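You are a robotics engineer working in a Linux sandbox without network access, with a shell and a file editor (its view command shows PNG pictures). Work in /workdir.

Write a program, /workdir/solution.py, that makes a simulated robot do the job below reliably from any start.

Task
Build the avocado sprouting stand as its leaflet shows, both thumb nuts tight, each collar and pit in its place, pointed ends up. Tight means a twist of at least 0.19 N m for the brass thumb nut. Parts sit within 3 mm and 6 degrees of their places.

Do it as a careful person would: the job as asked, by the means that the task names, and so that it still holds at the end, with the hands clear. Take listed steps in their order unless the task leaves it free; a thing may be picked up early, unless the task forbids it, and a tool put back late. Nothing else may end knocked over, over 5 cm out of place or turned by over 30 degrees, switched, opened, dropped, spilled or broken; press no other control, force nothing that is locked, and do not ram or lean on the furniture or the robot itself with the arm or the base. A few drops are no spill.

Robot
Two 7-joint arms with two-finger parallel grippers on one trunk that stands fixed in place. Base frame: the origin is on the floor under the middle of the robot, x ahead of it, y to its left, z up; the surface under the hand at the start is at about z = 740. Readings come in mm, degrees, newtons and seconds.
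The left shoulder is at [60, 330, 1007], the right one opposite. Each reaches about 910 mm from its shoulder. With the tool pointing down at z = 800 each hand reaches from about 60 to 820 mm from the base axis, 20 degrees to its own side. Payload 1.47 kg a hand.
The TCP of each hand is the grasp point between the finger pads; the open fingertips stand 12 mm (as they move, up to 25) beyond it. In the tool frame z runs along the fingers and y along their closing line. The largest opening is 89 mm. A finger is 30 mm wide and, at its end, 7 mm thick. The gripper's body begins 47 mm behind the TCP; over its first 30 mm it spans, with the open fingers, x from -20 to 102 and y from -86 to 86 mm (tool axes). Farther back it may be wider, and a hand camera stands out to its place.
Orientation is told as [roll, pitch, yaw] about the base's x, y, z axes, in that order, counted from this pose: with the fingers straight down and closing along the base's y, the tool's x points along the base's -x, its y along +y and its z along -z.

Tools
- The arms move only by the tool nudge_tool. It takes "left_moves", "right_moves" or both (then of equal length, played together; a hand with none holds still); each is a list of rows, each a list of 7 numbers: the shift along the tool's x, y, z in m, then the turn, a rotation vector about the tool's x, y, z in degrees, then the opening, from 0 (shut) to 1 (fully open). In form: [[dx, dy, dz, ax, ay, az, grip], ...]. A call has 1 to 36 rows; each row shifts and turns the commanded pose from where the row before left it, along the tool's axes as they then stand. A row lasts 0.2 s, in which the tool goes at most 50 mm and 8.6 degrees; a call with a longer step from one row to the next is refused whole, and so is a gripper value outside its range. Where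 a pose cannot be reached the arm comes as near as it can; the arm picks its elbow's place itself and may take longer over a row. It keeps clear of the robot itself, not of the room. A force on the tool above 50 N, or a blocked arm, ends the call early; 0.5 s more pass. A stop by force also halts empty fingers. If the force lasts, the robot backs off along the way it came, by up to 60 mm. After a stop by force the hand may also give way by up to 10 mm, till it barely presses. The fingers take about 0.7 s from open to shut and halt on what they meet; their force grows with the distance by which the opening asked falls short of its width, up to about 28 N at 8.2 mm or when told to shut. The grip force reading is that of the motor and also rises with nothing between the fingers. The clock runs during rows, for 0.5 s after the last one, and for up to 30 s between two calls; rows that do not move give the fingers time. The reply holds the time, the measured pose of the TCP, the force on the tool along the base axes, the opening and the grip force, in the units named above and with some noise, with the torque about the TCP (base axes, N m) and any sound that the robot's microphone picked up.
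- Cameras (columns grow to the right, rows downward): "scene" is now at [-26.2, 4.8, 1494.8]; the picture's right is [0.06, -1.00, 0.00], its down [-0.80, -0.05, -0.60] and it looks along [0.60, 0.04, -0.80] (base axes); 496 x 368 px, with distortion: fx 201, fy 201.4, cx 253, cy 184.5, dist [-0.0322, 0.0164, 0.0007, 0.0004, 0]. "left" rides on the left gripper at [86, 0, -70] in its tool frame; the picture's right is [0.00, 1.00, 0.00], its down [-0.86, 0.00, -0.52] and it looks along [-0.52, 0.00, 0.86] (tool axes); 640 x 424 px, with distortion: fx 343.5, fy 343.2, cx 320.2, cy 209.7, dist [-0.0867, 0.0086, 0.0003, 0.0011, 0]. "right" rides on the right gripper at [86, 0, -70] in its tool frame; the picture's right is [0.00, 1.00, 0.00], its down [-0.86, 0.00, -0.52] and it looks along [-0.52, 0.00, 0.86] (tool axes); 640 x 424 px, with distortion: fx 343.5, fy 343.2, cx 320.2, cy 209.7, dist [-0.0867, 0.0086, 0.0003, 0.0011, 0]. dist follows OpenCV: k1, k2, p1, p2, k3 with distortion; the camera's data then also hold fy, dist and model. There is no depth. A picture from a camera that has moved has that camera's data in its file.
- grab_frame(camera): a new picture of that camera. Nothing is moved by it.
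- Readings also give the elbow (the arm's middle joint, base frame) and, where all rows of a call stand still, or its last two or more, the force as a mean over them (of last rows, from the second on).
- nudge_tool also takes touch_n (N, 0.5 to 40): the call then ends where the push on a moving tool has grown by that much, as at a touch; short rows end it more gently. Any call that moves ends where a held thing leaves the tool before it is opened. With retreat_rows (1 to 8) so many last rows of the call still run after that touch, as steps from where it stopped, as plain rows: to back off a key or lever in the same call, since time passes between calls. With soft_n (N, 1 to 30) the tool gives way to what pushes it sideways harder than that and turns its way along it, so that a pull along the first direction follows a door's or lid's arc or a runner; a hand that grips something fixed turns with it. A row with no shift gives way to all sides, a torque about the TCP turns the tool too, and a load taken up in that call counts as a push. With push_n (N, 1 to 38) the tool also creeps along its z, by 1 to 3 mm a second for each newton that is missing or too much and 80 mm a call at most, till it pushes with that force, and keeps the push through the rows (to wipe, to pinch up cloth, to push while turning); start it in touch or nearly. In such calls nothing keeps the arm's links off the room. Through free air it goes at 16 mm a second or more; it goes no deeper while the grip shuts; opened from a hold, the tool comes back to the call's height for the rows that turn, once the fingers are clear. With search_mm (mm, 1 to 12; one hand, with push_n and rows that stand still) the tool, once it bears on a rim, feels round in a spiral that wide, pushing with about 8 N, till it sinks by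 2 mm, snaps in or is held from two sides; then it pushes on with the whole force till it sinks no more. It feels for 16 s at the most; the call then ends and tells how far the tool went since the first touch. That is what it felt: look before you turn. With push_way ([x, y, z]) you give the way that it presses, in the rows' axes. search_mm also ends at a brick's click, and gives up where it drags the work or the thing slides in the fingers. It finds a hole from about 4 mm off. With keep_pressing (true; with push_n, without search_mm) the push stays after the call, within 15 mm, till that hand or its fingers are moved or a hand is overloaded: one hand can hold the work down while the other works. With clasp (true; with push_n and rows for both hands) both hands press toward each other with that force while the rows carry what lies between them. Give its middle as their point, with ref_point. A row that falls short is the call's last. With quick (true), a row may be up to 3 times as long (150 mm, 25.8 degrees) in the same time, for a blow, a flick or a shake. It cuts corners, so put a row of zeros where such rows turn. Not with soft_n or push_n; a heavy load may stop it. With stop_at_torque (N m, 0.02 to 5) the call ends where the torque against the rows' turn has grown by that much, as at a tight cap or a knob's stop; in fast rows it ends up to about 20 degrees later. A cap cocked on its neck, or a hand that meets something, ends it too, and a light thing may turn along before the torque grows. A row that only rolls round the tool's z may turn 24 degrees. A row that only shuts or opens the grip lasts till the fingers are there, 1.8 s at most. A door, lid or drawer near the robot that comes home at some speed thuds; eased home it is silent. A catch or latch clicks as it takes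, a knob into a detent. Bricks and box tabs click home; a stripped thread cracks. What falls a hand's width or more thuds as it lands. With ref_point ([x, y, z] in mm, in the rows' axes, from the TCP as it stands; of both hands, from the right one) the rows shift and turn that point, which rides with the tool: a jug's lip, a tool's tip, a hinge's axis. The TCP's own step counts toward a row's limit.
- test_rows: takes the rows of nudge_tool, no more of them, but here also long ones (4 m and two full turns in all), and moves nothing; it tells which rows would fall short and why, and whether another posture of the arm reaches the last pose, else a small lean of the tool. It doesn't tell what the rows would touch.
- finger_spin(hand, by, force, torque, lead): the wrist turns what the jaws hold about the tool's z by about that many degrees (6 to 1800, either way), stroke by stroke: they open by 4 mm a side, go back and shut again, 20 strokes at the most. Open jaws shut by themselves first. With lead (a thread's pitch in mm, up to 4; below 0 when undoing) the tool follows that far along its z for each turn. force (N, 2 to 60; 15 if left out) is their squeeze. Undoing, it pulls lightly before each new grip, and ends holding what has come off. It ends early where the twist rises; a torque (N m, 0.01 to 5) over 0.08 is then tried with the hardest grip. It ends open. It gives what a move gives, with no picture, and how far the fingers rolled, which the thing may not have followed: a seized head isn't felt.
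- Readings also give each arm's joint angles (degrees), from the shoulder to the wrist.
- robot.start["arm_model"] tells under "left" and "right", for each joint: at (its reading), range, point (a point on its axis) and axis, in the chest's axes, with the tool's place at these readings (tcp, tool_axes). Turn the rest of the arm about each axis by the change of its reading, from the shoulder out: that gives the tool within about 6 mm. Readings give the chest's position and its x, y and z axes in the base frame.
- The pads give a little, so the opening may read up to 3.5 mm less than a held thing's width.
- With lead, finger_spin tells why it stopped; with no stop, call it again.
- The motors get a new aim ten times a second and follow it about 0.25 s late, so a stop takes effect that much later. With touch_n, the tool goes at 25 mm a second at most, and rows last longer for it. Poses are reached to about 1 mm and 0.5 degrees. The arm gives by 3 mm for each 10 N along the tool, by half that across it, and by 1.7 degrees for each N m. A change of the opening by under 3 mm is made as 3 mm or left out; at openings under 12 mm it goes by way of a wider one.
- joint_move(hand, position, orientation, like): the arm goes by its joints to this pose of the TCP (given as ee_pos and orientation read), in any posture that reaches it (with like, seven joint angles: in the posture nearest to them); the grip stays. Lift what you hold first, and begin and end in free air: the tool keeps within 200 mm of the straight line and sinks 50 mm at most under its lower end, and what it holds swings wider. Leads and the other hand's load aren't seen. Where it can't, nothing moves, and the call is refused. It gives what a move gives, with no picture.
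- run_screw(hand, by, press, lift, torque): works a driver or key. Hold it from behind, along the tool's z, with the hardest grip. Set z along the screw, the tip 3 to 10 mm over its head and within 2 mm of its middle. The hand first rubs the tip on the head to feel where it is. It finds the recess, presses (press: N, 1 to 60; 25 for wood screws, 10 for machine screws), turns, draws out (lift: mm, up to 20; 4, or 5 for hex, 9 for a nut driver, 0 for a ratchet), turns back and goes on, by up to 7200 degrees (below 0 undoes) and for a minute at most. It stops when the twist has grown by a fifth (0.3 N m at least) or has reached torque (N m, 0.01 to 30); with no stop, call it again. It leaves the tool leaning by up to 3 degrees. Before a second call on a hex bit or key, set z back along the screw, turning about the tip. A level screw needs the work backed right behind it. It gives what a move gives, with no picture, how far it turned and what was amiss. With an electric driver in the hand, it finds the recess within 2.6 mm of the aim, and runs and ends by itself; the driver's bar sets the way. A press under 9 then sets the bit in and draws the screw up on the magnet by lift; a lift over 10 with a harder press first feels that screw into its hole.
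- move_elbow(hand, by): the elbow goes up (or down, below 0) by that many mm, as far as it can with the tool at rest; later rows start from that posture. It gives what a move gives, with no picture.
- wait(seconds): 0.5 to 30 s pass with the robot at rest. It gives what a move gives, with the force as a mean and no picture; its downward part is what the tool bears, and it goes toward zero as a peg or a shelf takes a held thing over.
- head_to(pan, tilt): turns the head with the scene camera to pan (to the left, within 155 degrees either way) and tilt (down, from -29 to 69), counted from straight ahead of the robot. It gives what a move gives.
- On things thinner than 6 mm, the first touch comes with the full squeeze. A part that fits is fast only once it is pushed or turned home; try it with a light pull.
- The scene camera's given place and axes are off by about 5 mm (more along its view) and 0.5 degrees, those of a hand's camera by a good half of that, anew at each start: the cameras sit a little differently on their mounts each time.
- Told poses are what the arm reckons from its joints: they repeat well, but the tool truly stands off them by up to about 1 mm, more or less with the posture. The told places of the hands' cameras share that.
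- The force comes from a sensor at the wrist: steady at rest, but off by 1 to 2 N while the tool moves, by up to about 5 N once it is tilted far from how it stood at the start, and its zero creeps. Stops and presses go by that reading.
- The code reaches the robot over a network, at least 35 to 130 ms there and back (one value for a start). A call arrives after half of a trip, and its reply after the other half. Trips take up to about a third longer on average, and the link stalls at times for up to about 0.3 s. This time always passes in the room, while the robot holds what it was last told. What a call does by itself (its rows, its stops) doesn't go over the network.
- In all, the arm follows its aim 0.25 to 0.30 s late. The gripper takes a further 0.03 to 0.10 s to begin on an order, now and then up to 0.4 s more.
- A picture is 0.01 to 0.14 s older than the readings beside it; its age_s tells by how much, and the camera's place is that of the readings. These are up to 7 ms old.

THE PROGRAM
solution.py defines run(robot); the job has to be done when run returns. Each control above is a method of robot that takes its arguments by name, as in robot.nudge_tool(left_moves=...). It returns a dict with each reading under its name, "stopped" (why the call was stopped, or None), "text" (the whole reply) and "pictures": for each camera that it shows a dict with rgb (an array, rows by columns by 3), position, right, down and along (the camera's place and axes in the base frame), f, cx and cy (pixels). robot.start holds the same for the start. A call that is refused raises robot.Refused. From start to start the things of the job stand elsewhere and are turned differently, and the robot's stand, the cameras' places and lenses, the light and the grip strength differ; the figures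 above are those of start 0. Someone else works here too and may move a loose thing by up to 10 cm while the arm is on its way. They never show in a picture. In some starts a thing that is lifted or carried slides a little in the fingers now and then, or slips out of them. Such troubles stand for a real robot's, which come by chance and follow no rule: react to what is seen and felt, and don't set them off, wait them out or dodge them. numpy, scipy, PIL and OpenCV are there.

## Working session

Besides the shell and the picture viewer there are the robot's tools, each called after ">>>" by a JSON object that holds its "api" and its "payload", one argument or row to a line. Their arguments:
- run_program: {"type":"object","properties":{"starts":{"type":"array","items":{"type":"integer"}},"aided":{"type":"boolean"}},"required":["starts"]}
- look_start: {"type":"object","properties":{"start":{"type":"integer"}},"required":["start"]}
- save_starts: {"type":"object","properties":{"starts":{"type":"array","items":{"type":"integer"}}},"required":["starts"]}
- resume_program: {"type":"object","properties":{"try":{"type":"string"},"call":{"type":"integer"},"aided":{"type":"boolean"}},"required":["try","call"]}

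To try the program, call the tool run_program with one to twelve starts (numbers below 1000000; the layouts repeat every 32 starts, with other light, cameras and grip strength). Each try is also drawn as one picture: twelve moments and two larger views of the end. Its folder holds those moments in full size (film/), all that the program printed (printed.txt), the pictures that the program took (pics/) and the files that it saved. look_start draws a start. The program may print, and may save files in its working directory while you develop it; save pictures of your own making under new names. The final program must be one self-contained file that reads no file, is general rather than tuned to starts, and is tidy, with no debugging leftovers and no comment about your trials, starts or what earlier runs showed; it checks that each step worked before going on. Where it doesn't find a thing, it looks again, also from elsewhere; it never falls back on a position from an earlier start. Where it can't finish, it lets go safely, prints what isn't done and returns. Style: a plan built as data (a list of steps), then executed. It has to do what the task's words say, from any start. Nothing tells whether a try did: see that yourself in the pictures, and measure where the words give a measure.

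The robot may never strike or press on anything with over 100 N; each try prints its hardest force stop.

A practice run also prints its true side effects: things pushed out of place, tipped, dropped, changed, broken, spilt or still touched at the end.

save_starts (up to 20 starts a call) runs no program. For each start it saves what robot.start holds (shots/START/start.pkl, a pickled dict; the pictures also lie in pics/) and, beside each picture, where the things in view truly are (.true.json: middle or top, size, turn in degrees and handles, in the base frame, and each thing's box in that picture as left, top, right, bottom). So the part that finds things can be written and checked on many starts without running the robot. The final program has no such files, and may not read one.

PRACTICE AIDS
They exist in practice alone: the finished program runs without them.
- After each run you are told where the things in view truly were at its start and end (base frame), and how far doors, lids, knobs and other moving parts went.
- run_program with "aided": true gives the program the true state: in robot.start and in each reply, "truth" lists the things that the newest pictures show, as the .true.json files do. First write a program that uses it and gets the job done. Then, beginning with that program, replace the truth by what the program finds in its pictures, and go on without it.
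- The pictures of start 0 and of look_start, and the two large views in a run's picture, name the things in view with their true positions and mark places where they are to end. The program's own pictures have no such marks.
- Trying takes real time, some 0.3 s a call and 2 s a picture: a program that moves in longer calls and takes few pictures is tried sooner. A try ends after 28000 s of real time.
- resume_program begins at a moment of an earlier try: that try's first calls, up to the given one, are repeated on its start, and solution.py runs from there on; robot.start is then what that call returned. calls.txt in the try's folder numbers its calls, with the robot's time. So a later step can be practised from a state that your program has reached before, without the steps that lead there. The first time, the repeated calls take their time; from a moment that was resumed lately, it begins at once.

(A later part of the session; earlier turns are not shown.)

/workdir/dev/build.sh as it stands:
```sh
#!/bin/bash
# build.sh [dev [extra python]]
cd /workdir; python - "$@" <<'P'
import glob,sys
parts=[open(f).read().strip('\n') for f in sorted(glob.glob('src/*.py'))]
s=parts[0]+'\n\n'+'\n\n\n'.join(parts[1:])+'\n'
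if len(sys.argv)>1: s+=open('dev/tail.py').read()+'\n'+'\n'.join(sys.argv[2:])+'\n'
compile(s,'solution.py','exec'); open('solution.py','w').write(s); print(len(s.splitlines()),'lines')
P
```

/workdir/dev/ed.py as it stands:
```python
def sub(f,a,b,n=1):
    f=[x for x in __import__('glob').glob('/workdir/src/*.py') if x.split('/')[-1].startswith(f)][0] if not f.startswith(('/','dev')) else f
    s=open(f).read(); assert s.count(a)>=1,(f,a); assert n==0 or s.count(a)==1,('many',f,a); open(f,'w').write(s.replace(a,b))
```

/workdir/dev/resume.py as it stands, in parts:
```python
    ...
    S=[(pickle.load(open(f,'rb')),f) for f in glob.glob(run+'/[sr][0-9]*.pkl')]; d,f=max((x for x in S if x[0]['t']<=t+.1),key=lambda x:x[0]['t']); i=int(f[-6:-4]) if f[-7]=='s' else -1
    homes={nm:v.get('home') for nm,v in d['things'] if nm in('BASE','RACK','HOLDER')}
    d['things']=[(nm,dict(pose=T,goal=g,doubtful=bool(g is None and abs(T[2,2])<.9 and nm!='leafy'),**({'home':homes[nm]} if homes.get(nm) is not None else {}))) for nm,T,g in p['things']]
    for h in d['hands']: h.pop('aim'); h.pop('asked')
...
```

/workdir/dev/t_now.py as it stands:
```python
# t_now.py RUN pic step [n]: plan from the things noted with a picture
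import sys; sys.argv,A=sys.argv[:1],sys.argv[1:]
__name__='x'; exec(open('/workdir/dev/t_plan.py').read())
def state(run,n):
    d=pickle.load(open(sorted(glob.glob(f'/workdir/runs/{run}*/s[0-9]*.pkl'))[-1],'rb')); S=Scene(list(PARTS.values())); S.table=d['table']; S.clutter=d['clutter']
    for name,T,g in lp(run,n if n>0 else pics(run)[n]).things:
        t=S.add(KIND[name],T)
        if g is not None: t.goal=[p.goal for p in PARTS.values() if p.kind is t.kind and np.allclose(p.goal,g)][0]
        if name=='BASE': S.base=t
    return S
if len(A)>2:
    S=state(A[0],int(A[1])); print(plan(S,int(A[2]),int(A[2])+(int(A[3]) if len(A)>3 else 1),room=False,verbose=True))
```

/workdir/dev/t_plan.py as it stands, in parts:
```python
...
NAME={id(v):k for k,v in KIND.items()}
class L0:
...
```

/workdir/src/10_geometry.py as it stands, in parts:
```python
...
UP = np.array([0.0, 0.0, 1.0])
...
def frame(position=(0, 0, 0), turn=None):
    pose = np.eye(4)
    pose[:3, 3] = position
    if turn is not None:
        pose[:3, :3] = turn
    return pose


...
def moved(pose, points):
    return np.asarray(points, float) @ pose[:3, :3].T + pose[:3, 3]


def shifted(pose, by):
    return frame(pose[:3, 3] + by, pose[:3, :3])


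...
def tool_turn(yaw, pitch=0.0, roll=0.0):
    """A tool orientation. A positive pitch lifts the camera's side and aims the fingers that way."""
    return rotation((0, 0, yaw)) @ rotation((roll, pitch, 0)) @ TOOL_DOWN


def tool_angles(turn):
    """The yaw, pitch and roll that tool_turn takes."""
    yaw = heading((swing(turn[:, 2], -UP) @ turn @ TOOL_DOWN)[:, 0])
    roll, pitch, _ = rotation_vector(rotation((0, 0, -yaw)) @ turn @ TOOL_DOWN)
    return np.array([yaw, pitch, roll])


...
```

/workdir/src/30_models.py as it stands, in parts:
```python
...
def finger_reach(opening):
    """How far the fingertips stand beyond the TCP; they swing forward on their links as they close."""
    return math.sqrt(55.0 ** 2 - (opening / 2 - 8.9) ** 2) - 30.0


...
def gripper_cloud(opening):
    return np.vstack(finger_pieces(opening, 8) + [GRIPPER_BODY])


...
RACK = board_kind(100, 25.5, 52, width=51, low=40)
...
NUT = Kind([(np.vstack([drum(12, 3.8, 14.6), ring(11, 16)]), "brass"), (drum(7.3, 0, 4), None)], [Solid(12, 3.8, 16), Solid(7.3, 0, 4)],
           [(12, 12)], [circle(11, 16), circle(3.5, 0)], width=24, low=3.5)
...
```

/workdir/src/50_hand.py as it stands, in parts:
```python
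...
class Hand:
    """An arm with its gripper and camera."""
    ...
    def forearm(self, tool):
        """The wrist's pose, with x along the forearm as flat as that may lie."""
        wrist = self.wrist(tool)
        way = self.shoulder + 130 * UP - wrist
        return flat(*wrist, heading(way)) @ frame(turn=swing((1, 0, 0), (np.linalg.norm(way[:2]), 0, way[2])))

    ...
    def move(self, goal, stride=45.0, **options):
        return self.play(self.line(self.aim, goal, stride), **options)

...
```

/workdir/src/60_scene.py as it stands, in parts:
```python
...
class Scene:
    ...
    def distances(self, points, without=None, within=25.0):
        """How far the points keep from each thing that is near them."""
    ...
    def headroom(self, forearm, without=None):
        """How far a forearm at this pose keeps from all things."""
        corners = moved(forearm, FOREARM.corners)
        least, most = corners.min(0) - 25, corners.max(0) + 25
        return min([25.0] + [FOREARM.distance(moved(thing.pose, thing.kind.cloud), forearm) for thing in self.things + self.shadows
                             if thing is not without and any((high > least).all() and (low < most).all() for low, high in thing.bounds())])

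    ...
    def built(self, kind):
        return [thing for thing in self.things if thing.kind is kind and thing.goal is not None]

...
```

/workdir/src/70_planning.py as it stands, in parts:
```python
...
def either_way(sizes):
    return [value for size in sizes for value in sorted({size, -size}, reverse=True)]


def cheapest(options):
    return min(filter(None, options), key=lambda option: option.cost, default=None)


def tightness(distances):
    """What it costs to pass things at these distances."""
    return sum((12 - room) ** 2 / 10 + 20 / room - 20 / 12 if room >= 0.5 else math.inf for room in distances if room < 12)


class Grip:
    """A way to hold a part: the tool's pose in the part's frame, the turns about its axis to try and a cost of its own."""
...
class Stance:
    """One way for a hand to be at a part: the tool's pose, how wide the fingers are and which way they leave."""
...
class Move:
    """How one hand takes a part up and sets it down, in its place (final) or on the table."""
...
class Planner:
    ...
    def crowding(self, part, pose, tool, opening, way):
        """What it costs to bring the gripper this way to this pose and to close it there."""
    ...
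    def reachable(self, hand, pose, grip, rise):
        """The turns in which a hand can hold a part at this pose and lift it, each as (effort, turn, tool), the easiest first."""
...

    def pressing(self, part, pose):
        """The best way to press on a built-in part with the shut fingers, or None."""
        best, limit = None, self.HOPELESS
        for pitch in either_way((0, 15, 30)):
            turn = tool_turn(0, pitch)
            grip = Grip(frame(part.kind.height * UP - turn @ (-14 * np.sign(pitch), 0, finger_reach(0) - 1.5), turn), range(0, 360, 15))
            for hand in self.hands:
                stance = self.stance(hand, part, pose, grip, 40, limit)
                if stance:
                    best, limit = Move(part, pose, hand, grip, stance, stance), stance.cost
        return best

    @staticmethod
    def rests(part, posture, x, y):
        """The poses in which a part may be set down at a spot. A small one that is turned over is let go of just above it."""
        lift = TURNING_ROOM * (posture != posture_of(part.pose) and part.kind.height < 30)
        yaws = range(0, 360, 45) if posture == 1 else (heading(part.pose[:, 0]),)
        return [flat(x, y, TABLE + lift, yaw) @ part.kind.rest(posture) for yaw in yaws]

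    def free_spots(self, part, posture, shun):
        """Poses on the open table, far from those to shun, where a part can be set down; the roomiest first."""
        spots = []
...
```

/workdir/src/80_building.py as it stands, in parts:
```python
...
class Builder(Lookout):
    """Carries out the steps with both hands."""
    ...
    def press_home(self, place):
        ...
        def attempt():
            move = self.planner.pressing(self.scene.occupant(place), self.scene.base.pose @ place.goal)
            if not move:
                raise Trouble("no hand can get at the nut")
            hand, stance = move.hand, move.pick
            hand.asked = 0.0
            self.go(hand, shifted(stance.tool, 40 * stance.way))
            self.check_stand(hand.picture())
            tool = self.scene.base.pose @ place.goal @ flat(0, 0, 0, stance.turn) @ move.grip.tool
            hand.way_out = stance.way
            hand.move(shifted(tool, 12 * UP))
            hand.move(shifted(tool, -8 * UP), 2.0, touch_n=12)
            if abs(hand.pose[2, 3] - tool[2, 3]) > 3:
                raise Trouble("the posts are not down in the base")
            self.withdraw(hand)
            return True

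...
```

```bash
cd /workdir && python - <<'E'
exec(open('dev/ed.py').read())
s=open('src/70_planning.py').read()
a=s.index('    def pressing('); b=s.index('    @staticmethod\n    def rests(')
s=s[:a]+'''    def pressing(self, part, pose):
        """The best way to press on a built-in part with the shut fingers, or None."""
        moves = []
        for hand, roll in itertools.product(self.hands, either_way((0, 20, 30, 40))):
            slant = tool_turn(0, 0, roll)
            grip = Grip(frame(part.kind.height * UP - slant @ (0, -6 * np.sign(roll), finger_reach(0) - 1.5), slant), range(0, 360, 15))
            for effort, turn, tool in self.reachable(hand, pose, grip, 40):
                effort += tightness([self.scene.headroom(hand.forearm(tool), part)]) + self.crowding(part, pose, tool, 0, UP)
                stance = Stance(effort / 2, turn, tool, 0.0, UP)
                moves.append(effort < self.HOPELESS and Move(part, pose, hand, grip, stance, stance))
        return cheapest(moves)

'''+s[b:]
open('src/70_planning.py','w').write(s)
E
cat > dev/t_tmp.py <<'E'
import sys; sys.argv=sys.argv[:1]
exec(open('/workdir/dev/t_now.py').read())
for run in sorted(glob.glob('runs/03[02]*')):
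    S=state(run[5:],-1); PL=Planner(S,[Hand(L0,'left',1),Hand(L0,'right',-1)]); t0=time.time(); o=[]
    for t in S.built(NUT):
        pose=S.base.pose@t.goal; m=PL.pressing(t,pose)
        if m:
            pts=moved(m.pick.tool,gripper_cloud(0)); d=S.distances(pts,t); d={NAME[id(k.kind)]:round(v) for k,v in d.items() if v<16}
            o.append((m.hand.name[0],tool_angles(m.pick.tool[:3,:3]).round().tolist(),round(m.cost),d,round(pts[:,2].min()-pose[2,3]-16,1)))
        else: o.append(None)
    print(run[9:],*o,'%.1f'%(time.time()-t0))
E
python dev/t_tmp.py
```

```text
start247 ('r', [179.0, -0.0, -30.0], 13, {'POST': 5, 'yellow': 13, 'RAIL': 15}, np.float64(-0.5)) ('l', [89.0, 0.0, 0.0], 10, {'POST': 6, 'VASE': 13, 'white': 8, 'RAIL': 16}, np.float64(-0.0)) 0.6
start248 ('r', [-180.0, 0.0, -30.0], 13, {'RAIL': 15, 'POST': 6, 'yellow': 13}, np.float64(-0.5)) ('l', [90.0, 0.0, -0.0], 12, {'RAIL': 16, 'POST': 5, 'white': 8, 'VASE': 13}, np.float64(-0.0)) 0.5
start249 ('l', [91.0, 0.0, 0.0], 9, {'RAIL': 14, 'POST': 6, 'white': 9, 'VASE': 13}, np.float64(-0.0)) ('r', [-179.0, -0.0, -30.0], 13, {'RAIL': 14, 'POST': 5, 'yellow': 12}, np.float64(-0.5)) 0.5
start250 ('l', [111.0, -0.0, 0.0], 9, {'RAIL': 16, 'POST': 6, 'bare': 15, 'white': 9, 'VASE': 13}, np.float64(-0.0)) ('r', [171.0, -0.0, -30.0], 14, {'RAIL': 15, 'POST': 6, 'yellow': 12}, np.float64(-0.5)) 0.5
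start251 ('l', [120.0, 0.0, 0.0], 8, {'POST': 6, 'bare': 14, 'white': 9, 'VASE': 13}, np.float64(-0.0)) ('r', [-180.0, -0.0, -30.0], 13, {'RAIL': 15, 'POST': 6, 'yellow': 13}, np.float64(-0.5)) 0.6
start252 ('l', [91.0, 0.0, 0.0], 9, {'RAIL': 16, 'POST': 6, 'white': 9, 'VASE': 13}, np.float64(-0.0)) ('r', [-179.0, -0.0, -30.0], 13, {'RAIL': 15, 'POST': 6, 'yellow': 13}, np.float64(-0.5)) 0.6
start253 ('r', [-180.0, -0.0, -30.0], 13, {'RAIL': 14, 'POST': 5, 'yellow': 12}, np.float64(-0.5)) ('l', [90.0, -0.0, 0.0], 9, {'RAIL': 14, 'POST': 6, 'white': 9, 'VASE': 14}, np.float64(-0.0)) 0.6
start254 ('l', [173.0, -0.0, 0.0], 6, {'RAIL': 16, 'POST': 6}, np.float64(-0.0)) 0.2
start255 ('r', [180.0, -0.0, -30.0], 14, {'RAIL': 16, 'POST': 6, 'yellow': 14}, np.float64(-0.5)) ('l', [90.0, 0.0, 0.0], 11, {'RAIL': 16, 'POST': 6, 'white': 7, 'VASE': 14}, np.float64(-0.0)) 0.5
start256 ('r', [-179.0, -0.0, -30.0], 14, {'RAIL': 16, 'POST': 5, 'yellow': 12}, np.float64(-0.5)) ('l', [91.0, 0.0, 0.0], 6, {'RAIL': 16, 'POST': 7, 'white': 10, 'VASE': 15}, np.float64(-0.0)) 0.5
start259 ('r', [-180.0, -0.0, -30.0], 15, {'RAIL': 15, 'POST': 6, 'yellow': 13}, np.float64(-0.5)) ('l', [90.0, 0.0, 0.0], 9, {'RAIL': 16, 'POST': 6, 'white': 10, 'VASE': 14}, np.float64(-0.0)) 0.6
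start260 ('l', [92.0, 0.0, 0.0], 9, {'RAIL': 16, 'POST': 6, 'white': 8, 'VASE': 13}, np.float64(-0.0)) ('r', [-178.0, -0.0, -30.0], 13, {'RAIL': 15, 'POST': 6, 'yellow': 13}, np.float64(-0.5)) 0.6
start262 ('r', [179.0, -0.0, -30.0], 14, {'RAIL': 15, 'POST': 5, 'yellow': 11}, np.float64(-0.5)) ('l', [89.0, 0.0, 0.0], 8, {'RAIL': 16, 'POST': 6, 'white': 10, 'VASE': 14}, np.float64(-0.0)) 0.6
start263 ('l', [91.0, -0.0, 0.0], 9, {'RAIL': 16, 'POST': 6, 'white': 9, 'VASE': 13}, np.float64(-0.0)) ('r', [-89.0, 0.0, -0.0], 10, {'RAIL': 16, 'POST': 6, 'yellow': 8, 'VASE': 13}, np.float64(-0.0)) 0.6
start266 ('l', [90.0, 0.0, 0.0], 9, {'RAIL': 16, 'POST': 6, 'white': 9, 'VASE': 15}, np.float64(-0.0)) ('r', [-165.0, -0.0, 0.0], 6, {'RAIL': 16, 'POST': 6, 'VASE': 15}, np.float64(-0.0)) 0.5
start286 ('l', [-96.0, -0.0, -0.0], 9, {'RAIL': 16, 'POST': 6, 'white': 10, 'VASE': 13}, np.float64(-0.0)) ('r', [174.0, -0.0, -30.0], 14, {'RAIL': 16, 'POST': 6, 'yellow': 13}, np.float64(-0.5)) 0.5
```

```bash
cd /workdir && python - <<'E'
exec(open('dev/ed.py').read())
sub('dev/resume.py',"    homes={nm:v.get('home') for nm,v in d['things'] if nm in('BASE','RACK','HOLDER')}\n","    homes={}\n")
E
python dev/resume.py 032_start286 p147
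```

```text
2605 lines
try 032_start286 call [482] step 14
```

>>> {"api": "resume_program", "payload": {
  "try": "032_start286",
  "call": 482
}}

```text
start 286: the program ran to its end; ended at 1296 s after 34 calls; force stops 0; side effects: none; picture: runs/033_start286/film.png
truly, at the start (base frame, mm): sprouting stand base middle [716.0, 125.0, 751.0], turned -97.0 degrees; stand post middle [406.0, 289.0, 791.0], turned -78.0 degrees; stand post middle [418.0, 234.0, 791.0], turned -78.0 degrees; vase rail middle [432.0, -111.0, 754.0], turned -101.0 degrees; glass vase middle [514.0, 434.0, 790.0], turned 16.0 degrees; white pit collar middle [848.0, -221.0, 749.0], turned -119.0 degrees; bare avocado pit middle [748.0, -202.0, 809.0], turned -88.0 degrees; glass vase middle [589.0, 469.0, 790.0], turned 89.0 degrees; teal pit collar middle [496.0, -264.0, 749.0], turned 6.0 degrees; sprouted avocado pit middle [750.0, -262.0, 807.0], turned -88.0 degrees; glass vase middle [700.0, 331.0, 790.0], turned -164.0 degrees; yellow pit collar middle [562.0, -169.0, 749.0], turned 81.0 degrees; leafy avocado pit middle [637.0, -85.0, 755.0], turned 168.0 degrees; bamboo stake middle [751.0, -297.0, 852.0], turned -88.0 degrees; brass thumb nut middle [589.0, 182.0, 748.0], turned 1.0 degrees; brass thumb nut middle [620.0, 346.0, 748.0], turned 25.0 degrees
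truly, at the end (base frame, mm): sprouting stand base middle [658.0, 159.0, 751.0], turned -96.0 degrees; stand post middle [643.0, 30.0, 793.0], turned -99.0 degrees; stand post middle [672.0, 288.0, 793.0], turned 81.0 degrees; vase rail middle [658.0, 159.0, 824.0], turned -96.0 degrees; glass vase middle [667.0, 237.0, 806.0], turned -62.0 degrees; white pit collar middle [667.0, 237.0, 857.0], turned -94.0 degrees; bare avocado pit middle [667.0, 237.0, 874.0], turned 11.0 degrees; glass vase middle [658.0, 159.0, 806.0], turned 40.0 degrees; teal pit collar middle [659.0, 159.0, 857.0], turned 16.0 degrees; sprouted avocado pit middle [659.0, 159.0, 871.0], turned 136.0 degrees; glass vase middle [650.0, 82.0, 806.0], turned 69.0 degrees; yellow pit collar middle [650.0, 81.0, 857.0], turned 60.0 degrees; leafy avocado pit middle [652.0, 82.0, 893.0], turned 63.0 degrees; bamboo stake middle [674.0, 119.0, 846.0], turned -172.0 degrees; brass thumb nut middle [643.0, 30.0, 837.0], turned -32.0 degrees; brass thumb nut middle [672.0, 288.0, 837.0], turned -65.0 degrees
The stand is built.
```

```bash
cd /workdir; grep -v "study\|hold p" runs/033_start286/log.txt | cut -c1-200 | head -40; cat > /tmp/x.py <<'E'
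_l=Builder.survey
def _s(b): _l(b); b.scene.slid[RACK]+=(-34,20,0)
Builder.survey=_s
E
python dev/resume.py 032_start263 p138 99 @/tmp/x.py; grep -n "study leafy" runs/032_start263/log.txt | cut -c1-50 | uniq -w 40 | sed -n '1,60p' | awk '{print $4,$5,$6}' | uniq | tr '\n' ' '
```

```text
STEP 14 the stake t1216.7 cpu 1
  #1 t1218 l nudge_ n5  p[ 673.4  119.1 1006.8] a[-99.1   0.1  -0. ] F[-0.4  0.  -0.5] w88.8  
  #3 t1222 l nudge_ n15  p[ 672.5  117.6 1006.8] a[160.6   0.3  -0.2] F[-0.3 -0.2 -0.4] w88.8  q[ 28  40 -17  55  11  86  -5]
  #5 t1226 l nudge_ n15  p[ 672.5  116.8 1007.1] a[60.5 -0.  -0.3] F[-0.4 -0.1 -0.3] w88.8  q[  20   39   -2   55    1   86 -101]
    meas STAND p[1, 2, 3] ag0.71 at[657.3 159.7 740.1] d[ 0.2 -0.4  0. ] r[-0. -0. -0.]
SITS STAKE True 3 [ 0.1  1.2 -1.2] tilt 0.3 [-0.1 -0.3] 
PUT BACK [0. 0. 0.] [0. 0. 0.]
  MOVE NUT [671.5 288.4 829. ] left final=True to [672.  288.9 829. ] cost 9 [-96.  -0.  -0.] c4 [-96.  -0.  -0.] c4
  #7 t1234 l nudge_ n31  p[672.1 289.1 908.8] a[-96.5   0.1  -0. ] F[-0.3 -0.3  0.3] w0.0  q[ 31  36 -37  84  23  68  74]
    meas STAND p[4] ag0.83 at[657.  160.3 740.1] d[-0.3  0.6  0. ] r[-0.  -0.   0.2]
  #9 t1235 l nudge_ n1  p[671.  290.1 880.2] a[-96.1   0.1  -0. ] F[-0.7 -0.2 -0.4] w0.0  
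  #10 t1238 l nudge_ n11 {'touch_n': 12} p[671.4 290.2 869.5] a[-96.1  -0.1   0.4] F[-0.3  0.2  0.6] w0.0 STOP row 11: touch q[ 31  38 -36  87  24  62  73]
  #11 t1240 l nudge_ n3  p[670.6 289.5 923.9] a[-96.    0.2  -0.2] F[-0.7 -0.3 -0.6] w0.0  
  MOVE NUT [641.9  31.1 829.2] right final=True to [642.9  31.1 829.2] cost 14 [174.  -0. -30.] c7 [174.  -0. -30.] c7
  #12 t1243 l nudge_ n14  p[ 340.1  471.  1069.4] a[-160.2   15.1   -0.1] F[-0.7  0.1 -1.2] w0.0  q[ 29 -60 -34 139 -36  82  28]
  #13 t1248 r nudge_ n19  p[641.9  24.9 907.3] a[173.9  -0.2 -30.1] F[ 0.1 -0.5 -0.5] w0.0  q[13 35 16 87 24 46 16]
    meas STAND p[5] ag0.80 at[657.6 161.7 740.1] d[0.6 1.5 0. ] r[-0.   0.  -0.2]
  #15 t1249 r nudge_ n1  p[642.5  25.9 879.7] a[173.3  -0.2 -30.1] F[ 0.  -0.5 -0.4] w0.0  
  #16 t1252 r nudge_ n10 {'touch_n': 12} p[643.5  25.  868.4] a[173.5   0.2 -29.9] F[-3.3 -3.6 10. ] w0.0  q[13 38 16 88 24 41 14]
  #17 t1253 r nudge_ n3  p[642.5  26.1 915.2] a[173.4   0.1 -29.6] F[ 0.1 -0.2 -0.3] w0.0  
  #18 t1258 r nudge_ n19  p[ 340.3 -471.4 1068. ] a[160.2  14.7  -0.1] F[ 0.1  0.2 -0.3] w0.0  q[-13 -46 -10 142  -7  69   0]
  #19 t1260 l nudge_ n5  p[ 412.9  331.4 1046.2] a[179.9  30.9  -0.2] F[-1.   1.  -1.5] w88.8  
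  #20 t1262 l joint_ n0  p[ 411.4  330.6 1044.8] a[179.7  30.9  -0. ] F[-1.   0.7 -1.6] w88.8  
  #21 t1267 l nudge_ n22  p[667.9 238.6 920.8] a[ 61.5 -20.   -0.1] F[-0.3  0.4 -0.2] w88.8  q[ 22  27  -9  92 -18  58 -95]
  #23 t1274 l nudge_ n32  p[667.  237.8 919.6] a[-78.5 -20.3   0. ] F[-0.8 -0.4 -0.8] w88.8  q[ 29  31 -34  90  41  66  82]
    meas STAND p[6, 7] ag0.87 at[657.5 159.4 740.1] d[-0.1 -2.4 -0. ] r[0.  0.  0.2]
SITS bare True 2 [0.7 0.5 0.5] tilt 1.3 [-1.3 -0.1] 
  #25 t1276 l nudge_ n3  p[659.3 158.8 919.7] a[-85.8 -19.9   0.1] F[-0.7 -0.1 -0.7] w88.8  
  #27 t1283 l nudge_ n30  p[657.9 156.5 979.6] a[ 53.8 -19.9   0.1] F[-1.   0.5 -0.6] w88.8  q[ 28  26  -7  83 -18  67 -98]
    meas STAND p[8, 9] ag0.90 at[657.3 159.8 740.1] d[-0.2  0.5 -0. ] r[-0.   0.  -0.3]
SITS sprouted True 2 [ 1.  -0.6  1.2] tilt 0.9 [-0.7 -0.7] 
  #29 t1285 l nudge_ n3  p[ 649.3   82.4 1004.9] a[ 47.5 -20.2  -0.1] F[-0.7  1.  -0.6] w88.8  
  #31 t1292 l nudge_ n30  p[ 650.    83.  1004.4] a[-92.8 -20.1  -0.1] F[-0.4 -0.5 -0.4] w88.8  q[ 37  33 -32  72  38  79  90]
    meas STAND p[10, 11] ag0.78 at[657.5 158.8 740.1] d[ 0.2 -1.  -0. ] r[-0.   0.   0.2]
SITS leafy True 2 [-0.2  0.5  0.1] tilt 3.3 [ 2.9 -1.6] 
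  #33 t1296 l nudge_ n14  p[ 339.7  469.3 1068.6] a[-160.1   15.1    0.4] F[-0.6  0.4 -0.7] w88.8  q[ 30 -61 -34 139 -36  83  29]
END t1296 cpu 5 pics 11
2608 lines
try 032_start263 call [408] step 13
p[110, 111, 112] p[113] ag1.85 at[ p[114] ag1.73 at[ p[124, 125, 126] p[127, 128, 129] p[133, 134, 135] p[139, 140, 141] p[145, 146, 147] p[151, 152, 153] p[157, 158, 159] 
```

```bash
cd /workdir && python - <<'E'
exec(open('dev/ed.py').read())
sub('70','(0, -6 * np.sign(roll), finger_reach(0) - 1.5)','(0, -6 * np.sign(roll), finger_reach(0))')
sub('80','hand.move(shifted(tool, -8 * UP), 2.0, touch_n=12)','hand.move(shifted(tool, -10 * UP), 2.0, touch_n=12)')
E
python dev/resume.py 032_start263 p129 99 @/tmp/x.py
```

```text
2608 lines
try 032_start263 call [390] step 13
```

>>> {"api": "resume_program", "payload": {
  "try": "032_start263",
  "call": 390
}}

```text
start 263: the program ran to its end; ended at 1296 s after 115 calls; force stops 0; side effects: none; picture: runs/034_start263/film.png
truly, at the start (base frame, mm): sprouting stand base middle [630.0, -124.0, 751.0], turned -90.0 degrees; stand post middle [483.0, 153.0, 791.0], turned -61.0 degrees; stand post middle [511.0, 104.0, 791.0], turned -61.0 degrees; vase rail middle [439.0, -265.0, 759.0], turned -76.0 degrees; glass vase middle [721.0, -132.0, 790.0], turned -54.0 degrees; white pit collar middle [526.0, -456.0, 749.0], turned 1.0 degrees; bare avocado pit middle [715.0, -392.0, 809.0], turned -100.0 degrees; glass vase middle [632.0, 194.0, 790.0], turned -179.0 degrees; teal pit collar middle [411.0, -205.0, 749.0], turned 172.0 degrees; sprouted avocado pit middle [706.0, -451.0, 807.0], turned -100.0 degrees; glass vase middle [680.0, 72.0, 790.0], turned -4.0 degrees; yellow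 pit collar middle [565.0, -335.0, 749.0], turned 145.0 degrees; leafy avocado pit middle [788.0, -446.0, 755.0], turned 10.0 degrees; bamboo stake middle [700.0, -486.0, 852.0], turned -100.0 degrees; brass thumb nut middle [589.0, 307.0, 748.0], turned -73.0 degrees; brass thumb nut middle [483.0, 262.0, 748.0], turned -96.0 degrees
truly, at the end (base frame, mm): sprouting stand base middle [630.0, -125.0, 751.0], turned -89.0 degrees; stand post middle [631.0, -255.0, 793.0], turned -92.0 degrees; stand post middle [629.0, 6.0, 793.0], turned -2.0 degrees; vase rail middle [630.0, -125.0, 824.0], turned -89.0 degrees; glass vase middle [630.0, -125.0, 806.0], turned -38.0 degrees; white pit collar middle [630.0, -46.0, 857.0], turned 61.0 degrees; bare avocado pit middle [630.0, -46.0, 874.0], turned -99.0 degrees; glass vase middle [629.0, -46.0, 806.0], turned 136.0 degrees; teal pit collar middle [630.0, -124.0, 857.0], turned -157.0 degrees; sprouted avocado pit middle [630.0, -124.0, 871.0], turned -10.0 degrees; glass vase middle [631.0, -203.0, 806.0], turned 27.0 degrees; yellow pit collar middle [631.0, -203.0, 857.0], turned -169.0 degrees; leafy avocado pit middle [634.0, -204.0, 893.0], turned -34.0 degrees; bamboo stake middle [651.0, -163.0, 846.0], turned -20.0 degrees; brass thumb nut middle [631.0, -255.0, 837.0], turned -178.0 degrees; brass thumb nut middle [629.0, 6.0, 837.0], turned -125.0 degrees
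The stand is built.
```

```bash
cd /workdir && ls runs | tail -8 && grep -E "TROUBLE|PUT BACK|PRESS|press|tilt|POISE False|SITS.*False|final=False" runs/034_start263/log.txt | tail -40; cat dev/build.sh
```

```text
032_start259
032_start260
032_start262
032_start263
032_start266
032_start286
033_start286
034_start263
  MOVE RACK [ 679.5 -383.9  740.6] right final=False to [ 639.5 -383.9  740.6] cost 87 [-100.   -0.    0.] c3 [-100.   -0.    0.] c2
  MOVE leafy [ 719.9 -432.1  760.9] right final=False to [600.  183.  757.5] cost 90 [100.  -1.   0.] c5 [-89.  10.  10.] c4
LOWER leafy True pecks 0 [0.1 0.  9.7] tilt 0.2
SITS leafy True 2 [-0.1 -0.7  0.2] tilt 1.8 [ 1.8 -0.2] 
LOWER STAKE True pecks 0 [0.9 2.3 2.3] tilt 0.4
SITS STAKE True 1 [0.  0.8 0. ] tilt 0.0 [-0.  0.] 
PUT BACK [-73.7  19.8   0. ] [0. 0. 0.]
SITS bare True 2 [0.3 0.1 0.3] tilt 0.5 [0.5 0. ] 
SITS sprouted True 2 [0.  0.1 0.2] tilt 1.5 [ 0.9 -1.2] 
SITS leafy True 2 [-0.  -0.5  0.2] tilt 1.8 [ 1.8 -0.3] 
#!/bin/bash
# build.sh [dev [extra python]]
cd /workdir; python - "$@" <<'P'
import glob,sys
parts=[open(f).read().strip('\n') for f in sorted(glob.glob('src/*.py'))]
s=parts[0]+'\n\n'+'\n\n\n'.join(parts[1:])+'\n'
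if len(sys.argv)>1: s+=open('dev/tail.py').read()+'\n'+'\n'.join(sys.argv[2:])+'\n'
compile(s,'solution.py','exec'); open('solution.py','w').write(s); print(len(s.splitlines()),'lines')
P
```

```bash
cd /workdir && wc -l src/*
```

```text
    12 src/00_head.py
    39 src/05_sizes.py
   124 src/10_geometry.py
   254 src/20_picture.py
    49 src/25_colour.py
   207 src/30_models.py
    47 src/35_calibration.py
   274 src/40_finding.py
   180 src/50_hand.py
   245 src/60_scene.py
   393 src/70_planning.py
   221 src/75_looking.py
   376 src/80_building.py
    52 src/90_plan.py
  2473 total
```

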